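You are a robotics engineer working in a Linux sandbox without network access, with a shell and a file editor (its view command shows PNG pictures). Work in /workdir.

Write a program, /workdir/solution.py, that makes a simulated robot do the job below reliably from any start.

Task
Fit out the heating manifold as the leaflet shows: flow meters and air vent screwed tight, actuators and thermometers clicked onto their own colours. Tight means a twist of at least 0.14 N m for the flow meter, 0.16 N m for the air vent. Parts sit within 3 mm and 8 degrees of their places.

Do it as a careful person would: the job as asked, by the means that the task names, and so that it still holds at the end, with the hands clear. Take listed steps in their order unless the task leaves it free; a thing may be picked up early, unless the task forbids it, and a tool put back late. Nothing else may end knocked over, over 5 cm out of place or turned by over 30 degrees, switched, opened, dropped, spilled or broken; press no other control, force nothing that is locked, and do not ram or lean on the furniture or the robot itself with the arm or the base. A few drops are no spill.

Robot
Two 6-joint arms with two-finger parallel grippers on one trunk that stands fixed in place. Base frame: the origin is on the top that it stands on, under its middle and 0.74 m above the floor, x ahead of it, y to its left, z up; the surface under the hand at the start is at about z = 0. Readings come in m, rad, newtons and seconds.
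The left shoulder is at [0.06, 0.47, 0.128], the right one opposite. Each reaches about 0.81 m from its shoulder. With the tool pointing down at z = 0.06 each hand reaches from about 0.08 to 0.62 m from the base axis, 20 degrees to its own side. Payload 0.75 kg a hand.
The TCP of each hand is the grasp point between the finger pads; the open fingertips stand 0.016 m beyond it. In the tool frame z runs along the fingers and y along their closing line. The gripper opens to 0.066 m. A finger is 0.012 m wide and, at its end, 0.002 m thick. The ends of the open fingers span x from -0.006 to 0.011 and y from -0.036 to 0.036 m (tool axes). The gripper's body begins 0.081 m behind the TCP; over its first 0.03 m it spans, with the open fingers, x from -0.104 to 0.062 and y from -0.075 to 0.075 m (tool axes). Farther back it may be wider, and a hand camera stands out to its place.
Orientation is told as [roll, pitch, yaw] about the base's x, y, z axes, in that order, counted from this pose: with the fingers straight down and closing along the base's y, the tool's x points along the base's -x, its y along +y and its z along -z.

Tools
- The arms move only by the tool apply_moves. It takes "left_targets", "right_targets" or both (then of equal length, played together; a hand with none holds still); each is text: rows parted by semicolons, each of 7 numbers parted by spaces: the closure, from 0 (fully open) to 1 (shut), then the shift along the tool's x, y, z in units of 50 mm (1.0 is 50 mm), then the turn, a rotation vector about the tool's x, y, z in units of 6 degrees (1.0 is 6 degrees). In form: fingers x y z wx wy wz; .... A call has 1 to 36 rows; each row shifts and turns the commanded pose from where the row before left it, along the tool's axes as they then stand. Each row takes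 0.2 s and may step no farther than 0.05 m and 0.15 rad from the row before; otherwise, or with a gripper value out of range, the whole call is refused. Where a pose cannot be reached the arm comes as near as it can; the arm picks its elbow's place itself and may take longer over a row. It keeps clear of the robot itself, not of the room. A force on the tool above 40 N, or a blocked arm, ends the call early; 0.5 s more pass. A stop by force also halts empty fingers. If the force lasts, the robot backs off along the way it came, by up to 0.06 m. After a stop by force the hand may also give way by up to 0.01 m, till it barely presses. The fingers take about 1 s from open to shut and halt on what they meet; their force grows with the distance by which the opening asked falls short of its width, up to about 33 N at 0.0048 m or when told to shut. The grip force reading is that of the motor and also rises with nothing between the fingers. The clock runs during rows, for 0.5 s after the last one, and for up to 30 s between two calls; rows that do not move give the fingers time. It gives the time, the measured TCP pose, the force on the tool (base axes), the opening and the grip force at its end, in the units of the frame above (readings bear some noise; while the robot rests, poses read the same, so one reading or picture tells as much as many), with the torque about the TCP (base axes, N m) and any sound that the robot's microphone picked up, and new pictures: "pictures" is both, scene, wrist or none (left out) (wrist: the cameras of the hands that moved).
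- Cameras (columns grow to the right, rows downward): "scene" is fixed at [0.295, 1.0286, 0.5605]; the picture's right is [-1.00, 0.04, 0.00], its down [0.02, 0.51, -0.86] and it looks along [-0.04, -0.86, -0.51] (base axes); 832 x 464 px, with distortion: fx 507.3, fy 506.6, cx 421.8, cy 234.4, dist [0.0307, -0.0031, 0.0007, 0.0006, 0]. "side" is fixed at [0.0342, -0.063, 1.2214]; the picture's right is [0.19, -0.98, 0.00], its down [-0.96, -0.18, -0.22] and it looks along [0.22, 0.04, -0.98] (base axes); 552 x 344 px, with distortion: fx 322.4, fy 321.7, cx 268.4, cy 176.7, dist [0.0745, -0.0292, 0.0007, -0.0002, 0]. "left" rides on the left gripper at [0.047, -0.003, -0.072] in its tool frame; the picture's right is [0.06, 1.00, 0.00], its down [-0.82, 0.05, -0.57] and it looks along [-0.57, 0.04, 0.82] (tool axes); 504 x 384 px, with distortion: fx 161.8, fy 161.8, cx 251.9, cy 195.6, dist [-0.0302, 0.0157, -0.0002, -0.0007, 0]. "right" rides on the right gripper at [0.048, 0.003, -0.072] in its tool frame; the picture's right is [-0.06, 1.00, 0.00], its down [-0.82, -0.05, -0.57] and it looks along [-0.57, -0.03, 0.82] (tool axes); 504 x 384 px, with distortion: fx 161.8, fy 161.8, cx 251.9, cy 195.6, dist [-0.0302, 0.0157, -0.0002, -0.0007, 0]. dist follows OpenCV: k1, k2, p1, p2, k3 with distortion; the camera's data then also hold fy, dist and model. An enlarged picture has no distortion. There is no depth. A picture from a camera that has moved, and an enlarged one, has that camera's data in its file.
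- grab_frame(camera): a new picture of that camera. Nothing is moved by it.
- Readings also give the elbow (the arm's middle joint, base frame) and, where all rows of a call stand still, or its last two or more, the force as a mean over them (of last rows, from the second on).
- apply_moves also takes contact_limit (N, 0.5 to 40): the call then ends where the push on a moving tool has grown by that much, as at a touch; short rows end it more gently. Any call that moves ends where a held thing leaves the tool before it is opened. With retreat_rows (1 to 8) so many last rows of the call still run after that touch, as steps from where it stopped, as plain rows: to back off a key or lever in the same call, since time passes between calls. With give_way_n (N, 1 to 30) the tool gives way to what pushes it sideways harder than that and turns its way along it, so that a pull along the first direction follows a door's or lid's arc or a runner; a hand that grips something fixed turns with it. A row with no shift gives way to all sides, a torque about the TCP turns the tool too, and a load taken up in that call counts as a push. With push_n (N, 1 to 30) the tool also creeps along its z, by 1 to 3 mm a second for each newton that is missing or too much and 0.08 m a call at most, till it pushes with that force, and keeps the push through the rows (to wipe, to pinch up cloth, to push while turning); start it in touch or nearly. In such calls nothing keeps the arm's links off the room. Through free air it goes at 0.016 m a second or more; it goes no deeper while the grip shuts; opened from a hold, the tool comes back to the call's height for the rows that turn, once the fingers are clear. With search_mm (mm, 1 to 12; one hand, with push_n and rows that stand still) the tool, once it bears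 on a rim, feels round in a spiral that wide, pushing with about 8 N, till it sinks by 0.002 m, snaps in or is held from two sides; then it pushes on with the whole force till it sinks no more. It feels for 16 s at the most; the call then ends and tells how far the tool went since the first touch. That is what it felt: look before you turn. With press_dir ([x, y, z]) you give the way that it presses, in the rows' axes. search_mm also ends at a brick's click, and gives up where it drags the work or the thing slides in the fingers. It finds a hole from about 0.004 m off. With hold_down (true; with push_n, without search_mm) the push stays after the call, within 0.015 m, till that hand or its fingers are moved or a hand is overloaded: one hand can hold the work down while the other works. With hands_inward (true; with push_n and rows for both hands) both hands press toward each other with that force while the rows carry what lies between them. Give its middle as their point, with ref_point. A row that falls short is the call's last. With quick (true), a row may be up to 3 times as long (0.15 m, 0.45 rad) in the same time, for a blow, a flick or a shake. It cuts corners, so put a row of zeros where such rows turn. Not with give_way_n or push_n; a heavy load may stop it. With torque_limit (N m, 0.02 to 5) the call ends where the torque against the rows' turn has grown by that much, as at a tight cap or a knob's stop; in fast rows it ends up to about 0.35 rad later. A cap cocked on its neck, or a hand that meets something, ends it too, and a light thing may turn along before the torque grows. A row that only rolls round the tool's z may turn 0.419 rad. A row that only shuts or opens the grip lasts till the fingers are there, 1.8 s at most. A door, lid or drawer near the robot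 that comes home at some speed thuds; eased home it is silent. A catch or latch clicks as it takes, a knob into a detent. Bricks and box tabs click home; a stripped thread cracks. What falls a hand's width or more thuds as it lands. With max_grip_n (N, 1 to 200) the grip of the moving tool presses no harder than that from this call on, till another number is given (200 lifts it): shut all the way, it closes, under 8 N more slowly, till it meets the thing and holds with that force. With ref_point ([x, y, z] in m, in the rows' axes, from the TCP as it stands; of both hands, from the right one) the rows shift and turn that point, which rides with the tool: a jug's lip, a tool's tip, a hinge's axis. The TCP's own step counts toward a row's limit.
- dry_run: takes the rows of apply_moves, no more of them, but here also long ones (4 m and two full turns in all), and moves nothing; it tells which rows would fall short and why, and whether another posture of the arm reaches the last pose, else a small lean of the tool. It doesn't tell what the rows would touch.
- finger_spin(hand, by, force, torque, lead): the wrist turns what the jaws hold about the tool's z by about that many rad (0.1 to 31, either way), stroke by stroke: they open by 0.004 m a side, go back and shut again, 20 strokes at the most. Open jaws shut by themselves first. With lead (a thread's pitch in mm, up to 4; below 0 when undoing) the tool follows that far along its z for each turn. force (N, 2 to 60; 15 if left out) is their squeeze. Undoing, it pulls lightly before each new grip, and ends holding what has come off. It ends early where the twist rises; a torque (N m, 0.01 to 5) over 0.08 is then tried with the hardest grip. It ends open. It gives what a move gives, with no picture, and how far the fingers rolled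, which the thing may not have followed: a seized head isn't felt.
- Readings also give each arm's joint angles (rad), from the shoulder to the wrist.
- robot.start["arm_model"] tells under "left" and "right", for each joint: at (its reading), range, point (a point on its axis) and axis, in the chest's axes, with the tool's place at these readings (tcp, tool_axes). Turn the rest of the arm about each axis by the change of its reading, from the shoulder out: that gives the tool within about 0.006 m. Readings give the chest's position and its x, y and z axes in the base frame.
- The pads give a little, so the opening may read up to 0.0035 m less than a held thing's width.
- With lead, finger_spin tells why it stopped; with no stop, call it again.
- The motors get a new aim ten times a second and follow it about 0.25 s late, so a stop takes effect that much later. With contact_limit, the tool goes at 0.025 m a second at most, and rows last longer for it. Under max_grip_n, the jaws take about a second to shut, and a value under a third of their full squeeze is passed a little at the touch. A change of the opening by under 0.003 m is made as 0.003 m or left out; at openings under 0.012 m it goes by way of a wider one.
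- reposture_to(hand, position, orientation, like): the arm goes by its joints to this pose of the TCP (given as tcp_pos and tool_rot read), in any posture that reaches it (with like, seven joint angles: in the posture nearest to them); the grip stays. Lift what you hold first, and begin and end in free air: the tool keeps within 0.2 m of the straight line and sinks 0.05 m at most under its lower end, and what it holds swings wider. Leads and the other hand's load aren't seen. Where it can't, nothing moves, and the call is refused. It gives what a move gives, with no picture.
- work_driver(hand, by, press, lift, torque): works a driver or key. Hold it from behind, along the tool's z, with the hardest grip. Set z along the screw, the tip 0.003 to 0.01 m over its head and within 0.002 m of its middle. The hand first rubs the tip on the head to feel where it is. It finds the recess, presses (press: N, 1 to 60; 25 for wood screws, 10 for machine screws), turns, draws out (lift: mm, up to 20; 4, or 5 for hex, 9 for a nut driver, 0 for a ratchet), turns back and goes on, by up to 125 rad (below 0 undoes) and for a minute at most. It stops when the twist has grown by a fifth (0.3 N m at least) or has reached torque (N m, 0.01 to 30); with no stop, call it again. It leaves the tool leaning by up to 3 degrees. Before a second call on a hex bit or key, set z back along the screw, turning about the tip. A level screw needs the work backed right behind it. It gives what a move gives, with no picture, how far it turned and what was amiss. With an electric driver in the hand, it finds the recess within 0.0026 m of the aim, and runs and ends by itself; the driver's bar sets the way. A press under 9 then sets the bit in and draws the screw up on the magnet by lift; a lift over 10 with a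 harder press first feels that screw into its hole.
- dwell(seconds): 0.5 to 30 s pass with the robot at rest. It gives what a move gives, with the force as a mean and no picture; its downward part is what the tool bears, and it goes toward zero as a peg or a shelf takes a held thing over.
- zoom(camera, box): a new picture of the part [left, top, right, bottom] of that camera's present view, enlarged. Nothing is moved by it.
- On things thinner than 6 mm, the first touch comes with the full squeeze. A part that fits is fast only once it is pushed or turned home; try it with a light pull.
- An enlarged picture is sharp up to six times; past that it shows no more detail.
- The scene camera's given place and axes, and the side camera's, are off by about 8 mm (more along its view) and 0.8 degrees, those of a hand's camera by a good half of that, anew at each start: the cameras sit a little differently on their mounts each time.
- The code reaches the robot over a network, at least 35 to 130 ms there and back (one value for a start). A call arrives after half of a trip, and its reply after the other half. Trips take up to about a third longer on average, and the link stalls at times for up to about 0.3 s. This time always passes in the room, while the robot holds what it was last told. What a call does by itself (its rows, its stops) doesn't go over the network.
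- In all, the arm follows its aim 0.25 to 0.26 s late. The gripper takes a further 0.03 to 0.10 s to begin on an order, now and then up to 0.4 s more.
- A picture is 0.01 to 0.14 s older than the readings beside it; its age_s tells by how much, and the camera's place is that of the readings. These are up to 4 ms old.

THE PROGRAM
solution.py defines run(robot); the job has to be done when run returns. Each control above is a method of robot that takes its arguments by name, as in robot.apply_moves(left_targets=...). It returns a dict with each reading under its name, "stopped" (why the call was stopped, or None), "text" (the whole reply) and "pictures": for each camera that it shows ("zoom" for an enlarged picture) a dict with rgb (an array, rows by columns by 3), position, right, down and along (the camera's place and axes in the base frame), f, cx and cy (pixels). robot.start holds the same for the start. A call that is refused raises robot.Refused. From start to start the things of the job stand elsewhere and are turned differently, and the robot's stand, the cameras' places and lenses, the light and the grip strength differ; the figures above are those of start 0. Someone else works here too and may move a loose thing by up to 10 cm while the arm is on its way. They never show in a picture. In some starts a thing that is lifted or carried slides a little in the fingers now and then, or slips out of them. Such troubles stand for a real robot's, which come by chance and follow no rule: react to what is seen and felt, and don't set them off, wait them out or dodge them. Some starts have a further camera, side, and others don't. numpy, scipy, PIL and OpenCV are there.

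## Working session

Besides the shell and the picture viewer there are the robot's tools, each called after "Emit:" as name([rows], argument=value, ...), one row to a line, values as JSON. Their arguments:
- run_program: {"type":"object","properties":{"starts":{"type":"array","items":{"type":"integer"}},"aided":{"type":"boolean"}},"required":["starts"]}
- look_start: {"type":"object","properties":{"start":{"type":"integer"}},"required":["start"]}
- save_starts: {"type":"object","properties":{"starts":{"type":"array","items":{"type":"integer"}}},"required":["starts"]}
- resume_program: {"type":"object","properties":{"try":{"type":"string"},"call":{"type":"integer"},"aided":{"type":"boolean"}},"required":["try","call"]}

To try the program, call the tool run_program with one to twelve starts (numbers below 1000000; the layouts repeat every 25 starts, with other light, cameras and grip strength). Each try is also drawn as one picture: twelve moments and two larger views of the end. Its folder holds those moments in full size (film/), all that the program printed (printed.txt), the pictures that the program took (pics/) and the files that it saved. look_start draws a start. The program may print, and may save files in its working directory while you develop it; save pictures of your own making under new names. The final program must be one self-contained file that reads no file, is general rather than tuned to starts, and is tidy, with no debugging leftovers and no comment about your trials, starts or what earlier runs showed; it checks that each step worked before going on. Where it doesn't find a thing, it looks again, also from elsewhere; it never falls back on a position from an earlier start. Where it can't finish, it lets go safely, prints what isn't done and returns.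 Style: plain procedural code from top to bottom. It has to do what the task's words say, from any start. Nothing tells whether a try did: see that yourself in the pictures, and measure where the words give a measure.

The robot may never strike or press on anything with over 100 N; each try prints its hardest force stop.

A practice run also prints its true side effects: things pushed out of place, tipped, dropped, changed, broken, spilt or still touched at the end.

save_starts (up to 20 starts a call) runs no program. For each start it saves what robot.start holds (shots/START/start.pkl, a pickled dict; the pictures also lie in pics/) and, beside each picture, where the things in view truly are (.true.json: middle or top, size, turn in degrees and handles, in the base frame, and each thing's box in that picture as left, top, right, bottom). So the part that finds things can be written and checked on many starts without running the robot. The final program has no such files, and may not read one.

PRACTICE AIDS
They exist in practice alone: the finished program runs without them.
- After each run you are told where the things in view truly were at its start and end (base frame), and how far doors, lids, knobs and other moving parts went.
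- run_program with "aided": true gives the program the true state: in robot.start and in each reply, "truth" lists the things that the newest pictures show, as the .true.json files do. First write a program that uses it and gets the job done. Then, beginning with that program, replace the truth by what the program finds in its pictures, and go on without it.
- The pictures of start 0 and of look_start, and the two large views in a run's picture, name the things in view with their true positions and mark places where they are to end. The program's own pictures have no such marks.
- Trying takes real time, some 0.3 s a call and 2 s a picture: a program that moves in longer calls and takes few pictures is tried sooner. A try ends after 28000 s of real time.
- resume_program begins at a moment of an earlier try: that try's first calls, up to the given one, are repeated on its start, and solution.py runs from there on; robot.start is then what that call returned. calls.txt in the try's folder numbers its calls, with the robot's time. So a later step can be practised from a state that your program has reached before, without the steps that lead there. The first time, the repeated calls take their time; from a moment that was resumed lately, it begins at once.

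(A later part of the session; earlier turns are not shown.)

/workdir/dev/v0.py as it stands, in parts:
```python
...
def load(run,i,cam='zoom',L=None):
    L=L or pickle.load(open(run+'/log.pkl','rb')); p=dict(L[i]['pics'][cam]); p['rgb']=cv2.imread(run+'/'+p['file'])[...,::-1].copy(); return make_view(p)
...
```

```bash
cd /workdir; cat dev/v0.py; cat dev/shapes0.py
```

```text
import numpy as np, cv2, pickle
from scipy.spatial.transform import Rotation
UP=np.array([0.,0,1])
def turn(v): return cv2.Rodrigues(np.asarray(v,float))[0]
def turn_of(R): return Rotation.from_matrix(R).as_rotvec()
def unit(v): return v/np.linalg.norm(v)
def frame_of(axis):
    x=unit(np.cross(axis,[1,0,0] if abs(axis[0])<.7 else [0,1,0])); return np.column_stack([x,np.cross(axis,x),axis])
def make_shape(profile,lines=()):
    rz=np.array([p[:2] for p in profile],float)/1000; look=[p[2] for p in profile]
    step=np.roll(rz,-1,0)-rz; length=np.linalg.norm(step,axis=1)
    normal=np.column_stack([step[:,1],-step[:,0]])/length[:,None]
    low,high=rz[:,1].min(),rz[:,1].max()
    solid=np.zeros((int((high-low)*4000)+9,100),np.uint8)
    cv2.fillPoly(solid,[np.round((rz-[0,low])*4000+[0,4]).astype(np.int32)],1)
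    solid=cv2.erode(solid,np.ones((5,5),np.uint8))
    if 'glass' in look: solid[int((rz[look.index('glass'),1]-low)*4000)+4:]=0
    return dict(rz=rz,look=look,normal=normal,length=length,low=low,high=high,radius=rz[:,0].max(),solid=solid>0,lines=np.array(lines,float).reshape(-1,2)/1000)
def hidden(shape,X,eye):
    """X, eye in the shape's frame"""
    ray=eye-X; ray/=np.linalg.norm(ray,axis=1)[:,None]
    mid=np.array([0,0,(shape['low']+shape['high'])/2]); size=np.hypot(shape['radius'],mid[2]-shape['low'])
    t0=((mid-X)*ray).sum(1); half2=size**2-((mid-X)**2).sum(1)+t0**2
    out=np.zeros(len(X),bool); k=np.flatnonzero(half2>0)
    half=np.sqrt(half2[k]); a=np.maximum(t0[k]-half,0); b=np.maximum(t0[k]+half,0)
    t=a[:,None]+(b-a)[:,None]*np.linspace(0,1,36)**1.3
    P=X[k,None]+t[...,None]*ray[k,None]
    i=np.clip(((P[...,2]-shape['low'])*4000+4.5).astype(int),0,len(shape['solid'])-1); j=np.minimum((np.hypot(P[...,0],P[...,1])*4000+.5).astype(int),99)
    out[k]=shape['solid'][i,j].any(1)
    return out
def outline(shape,eye,spacing):
    rz,normal,look=shape['rz'],shape['normal'],shape['look']
    rho,phi0=np.hypot(eye[0],eye[1]),np.arctan2(eye[1],eye[0])
    X,T,K=[],[],[]
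    def ring(r,z,a,k):
        c,s=np.cos(a+phi0),np.sin(a+phi0)
        X.append(np.column_stack([r*c,r*s,np.full(len(a),z)])); T.append(np.column_stack([-s,c,0*a])); K.append(np.full(len(a),k))
    for i,(r,z) in enumerate(rz):
        if r>0 and look[i]+look[i-1]!='':
            n=max(8,int(2*np.pi*r/spacing)); a=(np.arange(n)+.5)*2*np.pi/n
            f0,f1=(nr*(rho*np.cos(a)-r)+nz*(eye[2]-z)>0 for nr,nz in (normal[i-1],normal[i]))
            sharp=look[i]!=look[i-1] or normal[i]@normal[i-1]<.5
            convex=normal[i-1,0]*normal[i,1]-normal[i-1,1]*normal[i,0]>0
            if look[i] and look[i-1]: ring(r,z,a[(f0&f1&sharp)|((f0^f1)&convex)],i)
        nr,nz=normal[i]
        if nr>.2 and look[i] and shape['length'][i]>.0012:
            c=(r-nz*(eye[2]-z)/nr)/max(rho,1e-6)
            if abs(c)<1:
                n=max(1,int(shape['length'][i]/spacing)); d=rz[(i+1)%len(rz)]-rz[i]; p=rz[i]+np.outer((np.arange(n)+.5)/n,d)
                for a in (phi0+np.arccos(c),phi0-np.arccos(c)):
                    X.append(np.column_stack([p[:,0]*np.cos(a),p[:,0]*np.sin(a),p[:,1]])); T.append(np.tile(unit(np.array([d[0]*np.cos(a),d[0]*np.sin(a),d[1]])),(n,1))); K.append(np.full(n,100+i))
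    for i,(r,z) in enumerate(shape['lines']):
        n=max(8,int(2*np.pi*r/spacing)); ring(r,z,(np.arange(n)+.5)*2*np.pi/n,-1-i)
    X,T,K=np.vstack(X),np.vstack(T),np.concatenate(K)
    keep=~hidden(shape,X,eye)
    return X[keep],T[keep],K[keep]
def make_view(p):
    rgb=p['rgb']
    if 'dist' in p: rgb=cv2.undistort(rgb,np.array([[p['f'],0,p['cx']],[0,p['fy'],p['cy']],[0,0,1]]),np.array(p['dist']),None,np.array([[p['f'],0,p['cx']],[0,p['f'],p['cy']],[0,0,1]]))
    U,_,V=np.linalg.svd(np.column_stack([p['right'],p['down'],p['along']]))
    lab=cv2.cvtColor(cv2.GaussianBlur(rgb.astype(np.float32)/255,(0,0),.9),cv2.COLOR_RGB2Lab)
    return dict(rgb=rgb,pos=np.array(p['position']),R=U@V,f=p['f'],c=np.array([p['cx'],p['cy']]),lab=lab)
def project(view,P):
    Q=(P-view['pos'])@view['R']
    return Q[...,:2]/np.maximum(Q[...,2:],1e-4)*view['f']+view['c']
def ray(view,uv): return unit(view['R']@np.append((np.array(uv)-view['c'])/view['f'],1))
def contour(view,body,R,t,spacing_px=5):
    P,T,K,B=[],[],[],[]
    for b,(shape,off) in enumerate(body):
        o=t+R@off; eye=(view['pos']-o)@R; depth=(o-view['pos'])@view['R'][:,2]
        uv=project(view,o); H,W=view['lab'].shape[:2]; m=.07*view['f']/max(depth,.01)
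        if depth<.02 or not(-m<uv[0]<W+m and -m<uv[1]<H+m): continue
        X,D,k=outline(shape,eye,max(.0007,spacing_px*depth/view['f']))
        P.append(o+X@R.T); T.append(D@R.T); K.append(k); B.append(np.full(len(k),b))
    if not P: return np.zeros((0,3)),np.zeros((0,3)),np.zeros(0,int),np.zeros(0,int)
    return np.vstack(P),np.vstack(T),np.concatenate(K),np.concatenate(B)
def find_edges(view,P,T,K,sigma):
    uv=project(view,P); d=project(view,P+T*1e-4)-uv; d/=np.linalg.norm(d,axis=1)[:,None]+1e-9
    n=np.column_stack([-d[:,1],d[:,0]]); w=int(2.5*sigma)+4; s=np.arange(-w,w+1)
    H,W=view['lab'].shape[:2]
    prof=0
    for side in (-1.5,0,1.5):
        m=(uv[:,None]+side*d[:,None]+s[:,None]*n[:,None]).astype(np.float32)
        prof=prof+cv2.remap(view['lab'],m[...,0],m[...,1],cv2.INTER_LINEAR,borderMode=cv2.BORDER_REPLICATE)/3
    g=np.linalg.norm(prof[:,3:-1]-prof[:,1:-3],axis=2)
    L=prof[...,0]; ridge=np.maximum(np.minimum(L[:,4:],L[:,:-4])*.5+(L[:,4:]+L[:,:-4])*.25-L[:,2:-2],0)*1.5
    g=np.where(K[:,None]<0,ridge,g); s=s[2:-2]
    peak=(g[:,1:-1]>=g[:,:-2])&(g[:,1:-1]>g[:,2:]); gm=g[:,1:-1]
    val=peak*gm/(gm+12)*np.exp(-.5*(s[1:-1]/sigma)**2)
    j=val.argmax(1)+1; i=np.arange(len(j)); a,b,c=g[i,j-1],g[i,j],g[i,j+1]
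    e=s[j]+np.clip(.5*(a-c)/np.minimum(a-2*b+c,-1e-6),-.5,.5)
    inside=(uv>3).all(1)&(uv<[W-4,H-4]).all(1)
    strength=(val.max(1)>0)*b**2/(b**2+5.**2)*inside
    return uv,n,e,strength,inside
def jac(view,P,n):
    Q=(P-view['pos'])@view['R']; z=Q[:,2:]
    return np.column_stack([n/z,-(n*Q[:,:2]).sum(1,keepdims=True)/z**2])*view['f']@view['R'].T
def fit(views,body,R,t,spread=(.01,.2),start=.003,rounds=10):
    R0,t0=R,t; pivot=np.mean([off+[0,0,(s['low']+s['high'])/2] for s,off in body],0)
    prior=np.diag(1/np.repeat(spread,3)**2)
    for k in range(rounds):
        A=prior.copy(); b=-prior@np.concatenate([t+R@pivot-t0-R0@pivot,turn_of(R@R0.T)]); hit=tot=0; mid=t+R@pivot
        for view in views:
            P,T,K,B=contour(view,body,R,t)
            if not len(P): continue
            px=view['f']/np.median((P-view['pos'])@view['R'][:,2]); sigma=max(1.3,start*px*.65**k)
            uv,n,e,w,inside=find_edges(view,P,T,K,sigma)
            G=jac(view,P,n); J=np.hstack([G,np.cross(P-mid,G)])
            ww=w/(1+(e/(.6*sigma))**2)/sigma**2
            A+=J.T@(J*ww[:,None]); b+=J.T@(e*ww); hit+=(w*(abs(e)<1.3)).sum(); tot+=inside.sum()
        x=np.linalg.solve(A,b); R=turn(x[3:])@R; t=mid+x[:3]-R@pivot
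    return R,t,hit/max(tot,1),A
def draw(view,body,R,t,img=None,k=2,col=(0,255,0)):
    if img is None: img=cv2.resize(view['rgb'][...,::-1],None,fx=k,fy=k,interpolation=cv2.INTER_CUBIC)
    P,T,K,B=contour(view,body,R,t,4)
    for u in project(view,P): cv2.circle(img,tuple(np.round(((u+.5)*k-.5)*8).astype(int)),6,col,-1,cv2.LINE_AA,3)
    return img
def load(run,i,cam='zoom',L=None):
    L=L or pickle.load(open(run+'/log.pkl','rb')); p=dict(L[i]['pics'][cam]); p['rgb']=cv2.imread(run+'/'+p['file'])[...,::-1].copy(); return make_view(p)
def skin(shape,spacing):
    X,N,A,M=[],[],[],[]
    rz=shape['rz']
    for i,look in enumerate(shape['look']):
        if not look or shape['length'][i]<.0005: continue
        m=max(1,round(shape['length'][i]/spacing))
        for r,z in rz[i]+np.outer((np.arange(m)+.5)/m,rz[(i+1)%len(rz)]-rz[i]):
            n=max(4,round(2*np.pi*r/spacing)); a=(np.arange(n)+z*618%1)*2*np.pi/n; c,s=np.cos(a),np.sin(a); nr,nz=shape['normal'][i]
            X.append(np.column_stack([r*c,r*s,np.full(n,z)])); N.append(np.column_stack([nr*c,nr*s,np.full(n,nz)])); A.append(np.full(n,2*np.pi*r/n*shape['length'][i]/m)); M+= [look]*n
    return np.vstack(X),np.vstack(N),np.concatenate(A),np.array(M)
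def tones(rgb):
    l=np.log(rgb.astype(np.float32)+12)
    t=np.stack([l[...,0]-l[...,1],l[...,1]-l[...,2],l[...,1]],-1)
    s=t[::4,::4].reshape(-1,3)
    w=s[(s[:,0]>.05)&(s[:,0]<.5)&(s[:,1]>.17)&(s[:,1]<.7)&(s[:,2]>4.3)]
    wood=np.median(w,0) if len(w)>200 else np.array([.23,.38,5.1])
    return t-wood.astype(np.float32),wood
def actuator(c): return ([(15.6,0,'white'),(19.6,0,'white'),(19.6,37.2,c),(19.6,45.2,'white'),(19.6,48.5,'white'),(16,52,'white'),(11.6,52,c),(11.6,55,c),(0,55,''),(0,30,'grey'),(15.6,30,'grey')],[(19.65,32.9)])
def dial(c): return ([(0,0,'steel'),(3,0,'steel'),(4.4,1.5,'steel'),(4.4,14.5,c),(18,14.5,c),(19,15.5,c),(19,27.8,c),(17.8,29.3,c),(16,29.3,'white'),(0,29.3,'')],[])
PROF=dict(
meter=([(0,0,'brass'),(4.5,0,'brass'),(6.65,2.5,'brass'),(6.65,10.1,'black'),(6.9,10.3,'black'),(6.9,11.9,'black'),(6.65,12.1,'brass'),(6.65,14,'brass'),(11.4,14,'brass'),(12.2,14.8,'brass'),(12.2,26.5,'brass'),(11.4,27.3,'brass'),(6.7,27.3,'glass'),(6.7,64.7,'glass'),(4.7,67.5,'glass'),(2.3,69,'glass'),(0,69,'')],[(6.66,43),(6.66,48.75),(6.66,54.5),(6.66,60.25)]),
collar=([(7.5,0,'red'),(13.8,0,'red'),(13.8,12.5,'red'),(7.5,12.5,'red')],[]),
insert=([(0,0,'brass'),(5,0,'brass'),(6.6,1.8,'brass'),(6.6,4,'black'),(6.9,4.2,'black'),(6.9,6,'black'),(6.6,6.2,'brass'),(6.6,9,'black'),(6.9,9.2,'black'),(6.9,11,'black'),(6.6,11.2,'brass'),(6.6,14,'steel'),(9.5,14,'steel'),(9.5,25.3,'grey'),(8.8,26,'grey'),(1.57,26,'steel'),(1.57,32,'steel'),(0,32,'')],[]),
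vent=([(0,0,'brass'),(3.4,0,'brass'),(4.9,1.8,'brass'),(4.9,12.8,'brass'),(9,12.8,'brass'),(9,17,'brass'),(15,21,'brass'),(15,53.9,'brass'),(16,53.9,'brass'),(16,59,'brass'),(4.8,59,'black'),(4.8,66.5,'black'),(4.1,67.2,'black'),(0,67.2,'')],[]),
)
for c in ('blue','green','yellow','orange'): PROF[c+' actuator']=actuator(c)
for c in ('blue','red'): PROF[c+' dial']=dial(c)
```

```bash
cd /workdir; cat dev/d0.py; cat dev/ba.py; cat /tmp/t4.py; cat dev/mont.py
```

```text
from v0 import *
from shapes0 import PROF
SHAPES={k:make_shape(*v) for k,v in PROF.items()}
TONES=dict(
wood=[(0,0,0,.04,.04,.2),(.09,.09,-.45,.06,.06,.3),(.15,.14,-.9,.08,.08,.3),(-.05,-.06,.2,.035,.04,.12)],
brass=[(.08,.55,-.25,.1,.18,.35),(-.06,.25,.25,.06,.15,.15)],
white=[(-.16,-.26,.25,.04,.06,.2)],
grey=[(-.14,-.23,-.1,.05,.06,.4)],
glass=[(-.08,-.16,-.2,.07,.07,.3)],
black=[(0,-.05,-1.4,.12,.17,.4)],
red=[(.9,-.15,-.95,.22,.14,.4),(.4,-.22,-.35,.17,.08,.25)],
blue=[(-.5,-.65,-.4,.15,.13,.4),(-.3,-.45,0,.08,.08,.2)],
green=[(-.65,.15,-.3,.22,.2,.4)],
yellow=[(-.06,.6,.1,.06,.22,.25)],
orange=[(.4,.4,-.3,.14,.22,.3)],
)
def likeness(tone):
    p={m:sum(np.exp(-.5*(((tone-np.float32(g[:3]))/np.float32(g[3:]))**2).sum(-1)) for g in gs) for m,gs in TONES.items()}
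    wood=p['wood']*3+.02
    out={m:(2*v/(v+wood)-1).astype(np.float32) for m,v in p.items()}
    other=np.max([v for m,v in p.items() if m!='wood'],0)
    out['wood']=(2*p['wood']*3/(wood+other)-1).astype(np.float32)
    return out
def rests(name):
    """(tilt of the axis from upright in degrees, height of origin)"""
    sh=SHAPES[name]; kind=name.split()[-1]
    out=[]
    for deg in dict(meter=[98],vent=[88],actuator=[90,0],dial=[0],collar=[0],insert=[0])[kind]:
        a=np.radians(deg); out.append((a,np.max(sh['rz'][:,0]*np.sin(a)-sh['rz'][:,1]*np.cos(a))))
    return out
SKIN={k:skin(s,.0025) for k,s in SHAPES.items()}
CELL=.002; LEVEL=.015
def plan_view(view,centre,half):
    n=int(half/CELL)*2; g=(np.arange(2*n)-n+.5)*CELL/2
    P=np.stack([*np.meshgrid(centre[0]+g,centre[1]+g),np.full((2*n,2*n),LEVEL)],-1)
    uv=project(view,P).astype(np.float32); tone,_=tones(cv2.GaussianBlur(view['rgb'],(0,0),.6))
    t=cv2.remap(tone,uv[...,0],uv[...,1],cv2.INTER_LINEAR,borderMode=cv2.BORDER_REPLICATE)
    H,W=tone.shape[:2]; d=P-view['pos']
    seen=(uv>0).all(-1)&(uv<[W-1,H-1]).all(-1)&(-d[...,2]>.5*np.linalg.norm(d,axis=-1))
    small=lambda m: cv2.resize(m.astype(np.float32),(n,n),interpolation=cv2.INTER_AREA)
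    maps={m:small(v) for m,v in likeness(t).items()}; seen=small(seen)>.99
    disc=lambda r: cv2.getStructuringElement(cv2.MORPH_ELLIPSE,(2*r+1,2*r+1))
    dark=cv2.morphologyEx((small(t[...,2])<-1.0).astype(np.uint8),cv2.MORPH_OPEN,disc(4))
    seen&=cv2.dilate(dark,disc(1))==0
    bulk=cv2.morphologyEx(((maps['wood']<0)|~seen).astype(np.uint8),cv2.MORPH_OPEN,disc(16))
    for m in maps: maps[m]=maps[m]*seen
    return dict(maps=maps,seen=seen,bulk=cv2.dilate(bulk,disc(1))>0,corner=np.array(centre[:2])-(n-1)/2*CELL,eye=view['pos'])
def stamp(plan,name,R,t,half):
    """cell weights by material of the part as the camera would see it, around cell of t"""
    X,N,A,M=SKIN[name]; P=t+X@R.T; d=plan['eye']-P; d/=np.linalg.norm(d,axis=1)[:,None]
    w=((N@R.T)*d).sum(1); k=(w>0)&(M!='steel'); 
    k[k]=~hidden(SHAPES[name],X[k],(plan['eye']-t)@R)
    P,d,w,M=P[k],d[k],(w*A)[k]/d[k,2]/CELL**2,M[k]
    ij=np.clip(np.round(((P-d*((P[:,2]-LEVEL)/d[:,2])[:,None])[:,:2]-t[:2]-R[:2,2]*SHAPES[name]['high']/2)/CELL).astype(int)+half,0,2*half)
    cell=ij[:,1]*(2*half+1)+ij[:,0]
    out={m:np.bincount(cell[M==m],w[M==m],(2*half+1)**2).reshape(2*half+1,-1).astype(np.float32) for m in set(M)}
    return out
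def pose_of(name,tilt,height,heading,xy):
    R=turn([0,0,heading])@turn([0,tilt,0]); return R,np.append(xy-R[:2,2]*SHAPES[name]['high']/2,height)
def detect(plan,names):
    maps=plan['maps']; half=22; reach=14; pad=half+reach
    big={m:np.pad(v,pad) for m,v in maps.items()}
    lure=np.max([maps[m] for m in ('brass','white','grey','red','blue')],0); lure[plan['bulk']]=-1
    lure=cv2.GaussianBlur(np.maximum(lure,0),(0,0),2); found=[]
    for _ in range(25):
        i,j=np.unravel_index(lure.argmax(),lure.shape)
        if lure[i,j]<.45: break
        xy=plan['corner']+np.array([j,i])*CELL; win={m:v[i:i+2*pad+1,j:j+2*pad+1] for m,v in big.items()}; best=None
        for name in names:
            for tilt,height in rests(name):
                for heading in (np.arange(0,2*np.pi,np.pi/10) if 0<tilt<3 else [0]):
                    R,t=pose_of(name,tilt,height,heading,xy); st=stamp(plan,name,R,t,half)
                    score=sum(cv2.matchTemplate(win[m],w,cv2.TM_CCORR) for m,w in st.items()); area=sum(st.values())
                    cover=cv2.GaussianBlur(area,(0,0),1.2)[half-reach:half+reach+1,half-reach:half+reach+1][::-1,::-1]
                    score=np.where(cover>.3,score,-999); a,b=np.unravel_index(score.argmax(),score.shape)
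                    if best is None or score[a,b]>best[0]: best=(score[a,b],name,R,t+np.array([b-reach,a-reach,0])*CELL,area,a-reach,b-reach)
        score,name,R,t,area,a,b=best
        wipe=np.zeros(big['wood'].shape,np.float32); wipe[i+pad,j+pad]=50
        if score>.3*area.sum():
            found.append(dict(name=name,R=R,t=t,score=score/area.sum()))
            wipe[i+a+reach:i+a+reach+2*half+1,j+b+reach:j+b+reach+2*half+1]+=area
        wipe=cv2.GaussianBlur(wipe,(0,0),2.5)
        lure[wipe[pad:-pad,pad:-pad]>.1]=0
    return found
import sys,time; sys.path.insert(0,'/workdir/dev')
from d0 import *
from scipy.optimize import least_squares
NM={'locking collar':'collar','valve insert':'insert','flow meter':'meter'}
def search(plan,name,xy,reach=16):
    maps=plan['maps']; half=22; pad=half+reach; j,i=np.round((xy-plan['corner'])/CELL).astype(int); n=len(plan['seen'])
    if not(0<=i<n and 0<=j<n): return None
    win={m:np.pad(v,pad)[i:i+2*pad+1,j:j+2*pad+1] for m,v in maps.items()}; best=None; xy=plan['corner']+np.array([j,i])*CELL
    tilt,height=rests(name)[0]
    for heading in (np.arange(0,2*np.pi,np.pi/12) if 0<tilt<3 else [0]):
        R,t=pose_of(name,tilt,height,heading,xy); st=stamp(plan,name,R,t,half)
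        score=sum(cv2.matchTemplate(win[m],w,cv2.TM_CCORR) for m,w in st.items())/sum(st.values()).sum(); a,b=np.unravel_index(score.argmax(),score.shape)
        if best is None or score[a,b]>best[0]: best=(score[a,b],R,t+np.array([b-reach,a-reach,0])*CELL)
    return best
def dark_mask(v):
    m=cv2.morphologyEx((v['lab'][...,0]<24).astype(np.uint8),cv2.MORPH_OPEN,np.ones((11,11),np.uint8)); return cv2.dilate(m,np.ones((7,7),np.uint8))>0
def fit_cam(v,world,start=.002,rounds=8,spread=(.02,.1)):
    v0=(v['pos0'],v['R0'])
    for k in range(rounds):
        pr=np.diag(1/np.repeat(spread,3)**2); A=pr.copy(); b=-pr@np.concatenate([v['pos']-v0[0],turn_of(v['R']@v0[1].T)]); qs={}
        for key,(body,R,t) in world.items():
            if key not in v['use']: continue
            P,T,K,B=contour(v,body,R,t)
            if not len(P): continue
            px=v['f']/np.median((P-v['pos'])@v['R'][:,2]); sigma=max(1.3,start*px*.65**k)
            uv,n,e,w,ins=find_edges(v,P,T,K,sigma); u=np.clip(uv.round().astype(int),0,np.array(v['dark'].shape[::-1])-1); ins&=~v['dark'][u[:,1],u[:,0]]; w=w*ins
            G=jac(v,P,n); J=-np.hstack([G,np.cross(P-v['pos'],G)]); ww=w/(1+(e/(.6*sigma))**2)/sigma**2
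            A+=J.T@(J*ww[:,None]); b+=J.T@(e*ww); qs[key]=(w*(abs(e)<1.3)).sum()/max(ins.sum(),20)
        x=np.linalg.solve(A,b); v['pos']=v['pos']+x[:3]; v['R']=turn(x[3:])@v['R']
    v['q']=qs; v['sd']=np.sqrt(np.diag(np.linalg.inv(A)))
if __name__=='__main__':
  for s in map(int,sys.argv[1:]):
    run=f'runs/006_start{s}'; L=pickle.load(open(run+'/log.pkl','rb')); truth=[(NM.get(t['name'],t['name']),np.array(t['centre'])) for t in L[0]['truth']]
    views=[]; axes={k:[] for k in range(16)}
    for i,d in enumerate(L):
        if d['tag']=='survey' and 'zoom' in d['pics']:
            v=load(run,i,'zoom',L); v.update(i=i,hand=d['cam'],pos0=v['pos'].copy(),R0=v['R'].copy(),read=L[i-1]); v['dark']=dark_mask(v); plan=plan_view(v,v['pos'],.36); got={}
            for k,(name,c) in enumerate(truth):
                u=project(v,c)
                if not(0<u[0]<504 and 0<u[1]<383) or (c-v['pos'])@v['R'][:,2]<.05: continue
                b=search(plan,name,c[:2])
                if b is None or b[0]<.2: continue
                R,t,q,_=fit([v],[(SHAPES[name],np.zeros(3))],b[1],b[2],(.01,.1),.003,8)
                if q>.5: got[k]=(project(v,t+R[:,2]*SHAPES[name]['high']/2),R[:,2])
            if len(got)<2: continue
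            def res(x):
                w=dict(v,pos=v['pos0']+x[:3],R=turn(x[3:])@v['R0'])
                return np.concatenate([x[:3]/.008,x[3:]/.06]+[project(w,truth[k][1])-g[0] for k,g in got.items()])
            r=least_squares(res,np.zeros(6),loss='soft_l1',x_scale=.01); x=r.x; v['pos']=v['pos0']+x[:3]; v['R']=turn(x[3:])@v['R0']
            v['use']=[k for k,e in zip(got,r.fun[6:].reshape(-1,2)) if abs(e).max()<3]
            for k in v['use']: axes[k].append(turn(x[3:])@got[k][1])
            if len(v['use'])>=2: views.append(v)
    world={}
    for k,(name,c) in enumerate(truth):
        if not axes[k]: continue
        tilt,height=rests(name)[0]; a=np.median(axes[k],0); R,t=pose_of(name,tilt,height,np.arctan2(a[1],a[0]),c[:2]); world[k]=([(SHAPES[name],np.zeros(3))],R,t)
    for it in range(3):
        for v in views: fit_cam(v,world,.0015,5)
        for k,(body,R,t) in world.items():
            R,t,q,_=fit([v for v in views if k in v['use']],body,R,t,(.0002,.02 if R[2,2]<.5 else .0005),.0015,4); world[k]=(body,R,t)
    for v in views:
        print(s,v['hand'],v['i'],len(v['use']),'dp',((v['pos']-v['pos0'])*1000).round(1),'dR',np.degrees(turn_of(v['R']@v['R0'].T)).round(1),'sd',(v['sd'][:3].max()*1000).round(1),'q',np.round(np.mean(list(v['q'].values())),2),file=open('/tmp/ba.txt','a'))
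    pickle.dump((dict((k,(truth[k][0],R,t)) for k,(b,R,t) in world.items()),[{k:x for k,x in v.items() if k not in('rgb','lab','dark')} for v in views]),open(f'/tmp/ba{s}.pkl','wb'))
import sys; sys.path.insert(0,'/workdir/dev')
from d0 import *; import base0 as B
from scipy.optimize import least_squares
np.set_printoptions(precision=1,suppress=True,linewidth=200)
def sag(q):
    e=np.sin(q[1]+q[2]); p,R=B.fk('left',q*[0,1,1,1,1,1]); s=np.sin(q[1]+B.A1)
    w=np.array([np.cos(q[1]+q[2])*-np.sin(q[3]),np.cos(q[3]),np.sin(q[1]+q[2])*np.sin(q[3])]); f=np.array([e,0,np.cos(q[1]+q[2])]); m=np.cross(R[:,2],[0,0,-1])
    return np.array([0,s+.55*e+.13*m[1],e+.25*m[1],m@f,m@w,0])
for s in (0,4,9):
    world,views=pickle.load(open(f'/tmp/ba{s}.pkl','rb'))
    for h in ('left','right'):
        V=[v for v in views if v['hand']==h and len(v['use'])>=3]
        for v in V:
            p,R=np.array(v['read'][h+'_tcp_pos']),B.rpy(v['read'][h+'_tool_rot']); v['qq']=B.ik(h,p,R); v['cp']=R.T@(v['pos0']-p); v['cR']=R.T@v['R0']
            v['P']=np.array([world[k][2] for k in v['use']]); v['sag']=sag(v['qq'])
        def res(x,mode,prior=True):
            out=[]
            for v in V:
                p,R=B.fk(h,v['qq']+x[:6]+(mode>0)*x[12:18]*v['sag']); pos=p+R@(v['cp']+x[6:9])+(mode>1)*x[18:21]; Rc=turn((mode>1)*x[21:24])@R@turn(x[9:12])@v['cR']
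                out.append(((v['P']-pos)@Rc-(v['P']-v['pos'])@v['R']).ravel()*1000*np.tile([1,1,.3],len(v['P'])))
            if prior: out+=[x[:6]/[.02,.02,.02,.03,.03,.1],x[6:9]/.004,x[9:12]/.007,x[12:18]/.02,x[18:21]/.005,x[21:24]/.01]
            return np.concatenate(out)
        for mode in (0,1,2):
            r=least_squares(res,np.zeros(24),args=(mode,),x_scale=.01); x=r.x*1000
            print(s,h,len(V),mode,'rms %.2f'%res(r.x,mode,False).std(),'q',x[:6],'cam',x[6:9],x[9:12],'sag',x[13:17],x[18:24] if mode>1 else '')
print(V[0]['cp']*1000,V[0]['cR']*1000)
import sys, cv2, numpy as np
def mont(ims, cols, out='/tmp/a.png', w=None, labels=None):
    ims=[cv2.imread(i) if isinstance(i,str) else i for i in ims]
    w=w or ims[0].shape[1]
    ims=[cv2.resize(i,(w,int(round(i.shape[0]*w/i.shape[1]))),interpolation=cv2.INTER_AREA) for i in ims]
    h=max(i.shape[0] for i in ims)
    ims=[np.vstack([i,np.zeros((h-i.shape[0],w,3),np.uint8)]) for i in ims]
    if labels:
        for i,l in zip(ims,labels): cv2.putText(i,l,(3,13),0,.45,(0,0,0),3); cv2.putText(i,l,(3,13),0,.45,(0,255,255),1)
    while len(ims)%cols: ims.append(np.zeros_like(ims[0]))
    cv2.imwrite(out,np.vstack([np.hstack(ims[r:r+cols]) for r in range(0,len(ims),cols)]))
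if __name__=='__main__':
    cols=int(sys.argv[1]); w=int(sys.argv[2]); fs=sys.argv[3:]
    mont(fs,cols,w=w,labels=[f.split('/')[-1][:-4] for f in fs])
```

```bash
cd /workdir; ls start0/pics runs/005_start0/pics | head -80; ls runs/006_start0 | head -30; ls runs/007_start4 | head -50; cat shots/0/pics/000_side.true.json | head -40
```

```text
runs/005_start0/pics:
000_left.json
000_left.png
000_right.json
000_right.png
000_scene.json
000_scene.png
000_side.json
000_side.png
001_zoom.json
001_zoom.png
002_zoom.json
002_zoom.png
003_zoom.json
003_zoom.png
004_zoom.json
004_zoom.png
005_zoom.json
005_zoom.png
006_zoom.json
006_zoom.png
007_zoom.json
007_zoom.png
008_zoom.json
008_zoom.png
009_zoom.json
009_zoom.png
010_right.json
010_right.png
011_zoom.json
011_zoom.png
012_zoom.json
012_zoom.png
013_zoom.json
013_zoom.png
014_zoom.json
014_zoom.png
015_right.json
015_right.png
017_zoom.json
017_zoom.png
018_zoom.json
018_zoom.png
019_zoom.json
019_zoom.png
020_zoom.json
020_zoom.png
021_right.json
021_right.png
022_zoom.json
022_zoom.png
023_zoom.json
023_zoom.png
024_zoom.json
024_zoom.png
025_zoom.json
025_zoom.png
026_right.json
026_right.png
027_zoom.json
027_zoom.png
028_zoom.json
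028_zoom.png
030_zoom.json
030_zoom.png
031_zoom.json
031_zoom.png
032_right.json
032_right.png
033_zoom.json
033_zoom.png
034_zoom.json
034_zoom.png
035_zoom.json
035_zoom.png
036_zoom.json
036_zoom.png
037_right.json
037_right.png
038_zoom.json
calls.txt
film
film.png
im0000_left.png
im0000_right.png
im0000_scene.png
im0000_side.png
im0003_scene.png
im0004_zoom.png
im0005_zoom.png
im0006_zoom.png
im0007_zoom.png
im0008_zoom.png
im0009_side.png
im0010_zoom.png
im0011_zoom.png
im0012_zoom.png
im0013_zoom.png
im0014_zoom.png
im0016_left.png
im0017_zoom.png
im0018_left.png
im0019_zoom.png
im0020_left.png
im0021_zoom.png
im0022_left.png
im0023_zoom.png
im0025_left.png
im0026_zoom.png
im0027_left.png
calls.txt
film
film.png
im0000_left.png
im0000_right.png
im0000_scene.png
im0000_side.png
im0003_zoom.png
im0004_zoom.png
im0005_zoom.png
im0006_zoom.png
im0007_zoom.png
im0008_zoom.png
im0009_zoom.png
im0012_left.png
im0013_zoom.png
im0016_left.png
im0017_zoom.png
im0020_left.png
im0021_zoom.png
im0023_left.png
im0024_zoom.png
im0028_right.png
im0029_zoom.png
im0032_right.png
im0033_zoom.png
im0038_right.png
im0039_zoom.png
im0042_right.png
im0043_zoom.png
im0046_right.png
im0047_zoom.png
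log.pkl
pics
printed.txt
solution.py
{"time_s": 0.0, "things": [{"name": "locking collar", "centre": [0.122, 0.311, 0.007], "size": [0.028, 0.028, 0.013], "yaw": -149.0, "tilt": 0, "foot_top_z": [0.0, 0.013], "box": [173, 201, 181, 208]}, {"name": "locking collar", "centre": [0.475, 0.118, 0.007], "size": [0.028, 0.028, 0.013], "yaw": -172.0, "tilt": 0, "foot_top_z": [0.0, 0.013], "box": [243, 124, 250, 132]}, {"name": "locking collar", "centre": [0.494, 0.55, 0.007], "size": [0.028, 0.028, 0.013], "yaw": -152.0, "tilt": 0, "foot_top_z": [0.0, 0.013]}, {"name": "locking collar", "centre": [0.22, 0.45, 0.007], "size": [0.028, 0.028, 0.013], "yaw": 14.0, "tilt": 0, "foot_top_z": [0.0, 0.013], "box": [143, 169, 152, 177]}, {"name": "valve insert", "centre": [0.135, -0.265, 0.016], "size": [0.019, 0.019, 0.032], "yaw": 3.0, "tilt": 0, "foot_top_z": [0.0, 0.032], "box": [326, 227, 331, 232]}, {"name": "valve insert", "centre": [0.497, -0.056, 0.016], "size": [0.019, 0.019, 0.032], "yaw": -119.0, "tilt": 0, "foot_top_z": [0.0, 0.032], "box": [288, 126, 293, 133]}, {"name": "valve insert", "centre": [0.194, -0.067, 0.016], "size": [0.019, 0.019, 0.032], "yaw": -173.0, "tilt": 0, "foot_top_z": [0.0, 0.032], "box": [276, 202, 281, 207]}, {"name": "valve insert", "centre": [0.432, -0.18, 0.016], "size": [0.019, 0.019, 0.032], "yaw": -145.0, "tilt": 0, "foot_top_z": [0.0, 0.032], "box": [316, 148, 321, 153]}, {"name": "yellow actuator", "centre": [0.113, -0.005, 0.02], "size": [0.039, 0.039, 0.055], "yaw": 128.0, "tilt": 90, "foot_top_z": [0.0, 0.039], "box": [250, 214, 267, 230]}, {"name": "blue actuator", "centre": [0.478, -0.117, 0.02], "size": [0.039, 0.039, 0.055], "yaw": 9.0, "tilt": 90, "foot_top_z": [0.0, 0.039], "box": [299, 128, 309, 145]}, {"name": "green actuator", "centre":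 [0.358, -0.339, 0.02], "size": [0.039, 0.039, 0.055], "yaw": 65.0, "tilt": 90, "foot_top_z": [0.0, 0.039], "box": [349, 169, 366, 184]}, {"name": "orange actuator", "centre": [0.567, -0.249, 0.02], "size": [0.039, 0.039, 0.055], "yaw": -172.0, "tilt": 90, "foot_top_z": [0.0, 0.039], "box": [336, 113, 346, 129]}, {"name": "flow meter", "centre": [0.589, 0.471, 0.011], "size": [0.025, 0.025, 0.069], "yaw": 133.0, "tilt": 98, "foot_top_z": [-0.008, 0.03], "box": [158, 82, 175, 90]}, {"name": "flow meter", "centre": [0.517, 0.45, 0.011], "size": [0.025, 0.025, 0.069], "yaw": -41.0, "tilt": 98, "foot_top_z": [-0.009, 0.031], "box": [164, 95, 171, 110]}, {"name": "flow meter", "centre": [0.453, 0.344, 0.011], "size": [0.025, 0.025, 0.069], "yaw": -109.0, "tilt": 98, "foot_top_z": [-0.008, 0.03], "box": [180, 119, 198, 127]}, {"name": "flow meter", "centre": [0.453, 0.397, 0.011], "size": [0.025, 0.025, 0.069], "yaw": 38.0, "tilt": 98, "foot_top_z": [-0.008, 0.03], "box": [170, 112, 182, 127]}]}
```

View /workdir/start0/pics/000_scene.png

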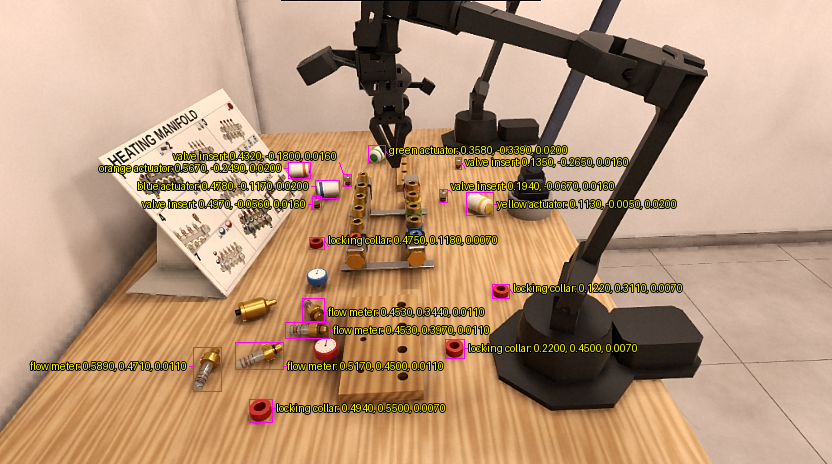

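```bash
cd /workdir; python3 - <<'E'
import pickle
for run in ('runs/006_start0','runs/007_start4'):
    L=pickle.load(open(run+'/log.pkl','rb'))
    for i,d in enumerate(L):
        if 'zoom' in d['pics']:
            p=d['pics']['zoom']; print(run[-10:],i,d['tag'],d.get('cam'),[round(x,3) for x in p['position']],round(p['f']),end=' | ')
    print()
E
python3 dev/mont.py 6 320 $(ls runs/005_start0/pics/*zoom.png | head -42)
```

```text
006_start0 4 fixedman scene [np.float64(0.295), np.float64(1.029), np.float64(0.56)] 1517 | 006_start0 5 fixedzoom scene [np.float64(0.295), np.float64(1.029), np.float64(0.56)] 1520 | 006_start0 6 fixedzoom scene [np.float64(0.295), np.float64(1.029), np.float64(0.56)] 1511 | 006_start0 7 fixedzoom scene [np.float64(0.295), np.float64(1.029), np.float64(0.56)] 1509 | 006_start0 8 fixedzoom scene [np.float64(0.295), np.float64(1.029), np.float64(0.56)] 1510 | 006_start0 10 fixedman side [np.float64(0.034), np.float64(-0.063), np.float64(1.221)] 1294 | 006_start0 11 fixedzoom side [np.float64(0.034), np.float64(-0.063), np.float64(1.221)] 972 | 006_start0 12 fixedzoom side [np.float64(0.034), np.float64(-0.063), np.float64(1.221)] 985 | 006_start0 13 fixedzoom side [np.float64(0.034), np.float64(-0.063), np.float64(1.221)] 976 | 006_start0 14 fixedzoom side [np.float64(0.034), np.float64(-0.063), np.float64(1.221)] 981 | 006_start0 17 fing left [np.float64(0.254), np.float64(0.467), np.float64(0.362)] 478 | 006_start0 19 fing left [np.float64(0.255), np.float64(0.466), np.float64(0.363)] 478 | 006_start0 21 fing left [np.float64(0.255), np.float64(0.466), np.float64(0.363)] 478 | 006_start0 23 fing left [np.float64(0.255), np.float64(0.466), np.float64(0.363)] 478 | 006_start0 26 survey left [np.float64(0.332), np.float64(0.467), np.float64(0.302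)] 210 | 006_start0 28 survey left [np.float64(0.3), np.float64(0.336), np.float64(0.303)] 210 | 006_start0 30 survey left [np.float64(0.206), np.float64(0.238), np.float64(0.302)] 210 | 006_start0 32 survey left [np.float64(0.104), np.float64(0.199), np.float64(0.301)] 210 | 006_start0 34 survey left [np.float64(0.166), np.float64(0.076), np.float64(0.291)] 210 | 006_start0 36 survey left [np.float64(0.314), np.float64(0.148), np.float64(0.294)] 210 | 006_start0 38 survey left [np.float64(0.306), np.float64(0.083), np.float64(0.291)] 210 | 006_start0 40 survey left [np.float64(0.377), np.float64(0.147), np.float64(0.292)] 210 | 006_start0 42 survey left [np.float64(0.333), np.float64(0.085), np.float64(0.271)] 210 | 006_start0 44 survey left [np.float64(0.351), np.float64(0.06), np.float64(0.236)] 210 | 006_start0 46 survey left [np.float64(0.424), np.float64(0.27), np.float64(0.271)] 210 | 006_start0 48 survey left [np.float64(0.474), np.float64(0.467), np.float64(0.271)] 210 | 006_start0 50 survey left [np.float64(0.473), np.float64(0.466), np.float64(0.222)] 210 | 006_start0 52 survey left [np.float64(0.55), np.float64(0.364), np.float64(0.215)] 210 | 006_start0 54 survey left [np.float64(0.362), np.float64(0.339), np.float64(0.196)] 210 | 006_start0 56 survey left [np.float64(0.413), np.float64(0.317), np.float64(0.235)] 210 | 006_start0 58 survey left [np.float64(0.315), np.float64(0.468), np.float64(0.322)] 210 | 006_start0 87 fing right [np.float64(0.254), np.float64(-0.467), np.float64(0.36)] 478 | 006_start0 89 fing right [np.float64(0.255), np.float64(-0.466), np.float64(0.361)] 478 | 006_start0 91 fing right [np.float64(0.255), np.float64(-0.466), np.float64(0.361)] 478 | 006_start0 93 fing right [np.float64(0.255), np.float64(-0.466), np.float64(0.361)] 478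 | 006_start0 96 survey right [np.float64(0.334), np.float64(-0.467), np.float64(0.302)] 210 | 006_start0 98 survey right [np.float64(0.302), np.float64(-0.336), np.float64(0.301)] 210 | 006_start0 100 survey right [np.float64(0.208), np.float64(-0.234), np.float64(0.299)] 210 | 006_start0 102 survey right [np.float64(0.105), np.float64(-0.194), np.float64(0.297)] 210 | 006_start0 104 survey right [np.float64(0.166), np.float64(-0.074), np.float64(0.292)] 210 | 006_start0 106 survey right [np.float64(0.313), np.float64(-0.145), np.float64(0.292)] 210 | 006_start0 108 survey right [np.float64(0.377), np.float64(-0.145), np.float64(0.289)] 210 | 006_start0 110 survey right [np.float64(0.306), np.float64(-0.082), np.float64(0.288)] 210 | 006_start0 112 survey right [np.float64(0.334), np.float64(-0.084), np.float64(0.269)] 210 | 006_start0 114 survey right [np.float64(0.352), np.float64(-0.059), np.float64(0.232)] 210 | 006_start0 116 survey right [np.float64(0.422), np.float64(-0.268), np.float64(0.268)] 210 | 006_start0 118 survey right [np.float64(0.471), np.float64(-0.469), np.float64(0.271)] 210 | 006_start0 120 survey right [np.float64(0.473), np.float64(-0.468), np.float64(0.229)] 210 | 006_start0 122 survey right [np.float64(0.552), np.float64(-0.384), np.float64(0.212)] 210 | 006_start0 124 survey right [np.float64(0.365), np.float64(-0.339), np.float64(0.194)] 210 | 006_start0 126 survey right [np.float64(0.413), np.float64(-0.319), np.float64(0.234)] 210 | 006_start0 128 survey right [np.float64(0.316), np.float64(-0.466), np.float64(0.322)] 210 | 
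007_start4 3 scene scene [np.float64(0.717), np.float64(0.919), np.float64(0.343)] 3281 | 007_start4 4 scene scene [np.float64(0.717), np.float64(0.919), np.float64(0.343)] 3271 | 007_start4 5 scene scene [np.float64(0.717), np.float64(0.919), np.float64(0.343)] 3260 | 007_start4 6 scene scene [np.float64(0.717), np.float64(0.919), np.float64(0.343)] 3302 | 007_start4 7 scene scene [np.float64(0.717), np.float64(0.919), np.float64(0.343)] 3305 | 007_start4 8 scene scene [np.float64(0.717), np.float64(0.919), np.float64(0.343)] 3257 | 007_start4 9 scene scene [np.float64(0.717), np.float64(0.919), np.float64(0.343)] 3302 | 007_start4 13 close left [np.float64(0.416), np.float64(0.516), np.float64(0.164)] 559 | 007_start4 17 close left [np.float64(0.225), np.float64(0.442), np.float64(0.147)] 954 | 007_start4 21 close left [np.float64(0.317), np.float64(0.492), np.float64(0.157)] 636 | 007_start4 24 close left [np.float64(0.488), np.float64(0.218), np.float64(0.182)] 555 | 007_start4 29 close right [np.float64(0.371), np.float64(-0.39), np.float64(0.183)] 555 | 007_start4 33 close right [np.float64(0.306), np.float64(-0.286), np.float64(0.115)] 555 | 007_start4 39 close right [np.float64(0.46), np.float64(-0.31), np.float64(0.156)] 954 | 007_start4 43 close right [np.float64(0.239), np.float64(-0.138), np.float64(0.222)] 635 | 007_start4 47 close right [np.float64(0.337), np.float64(-0.158), np.float64(0.223)] 477 | 
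```

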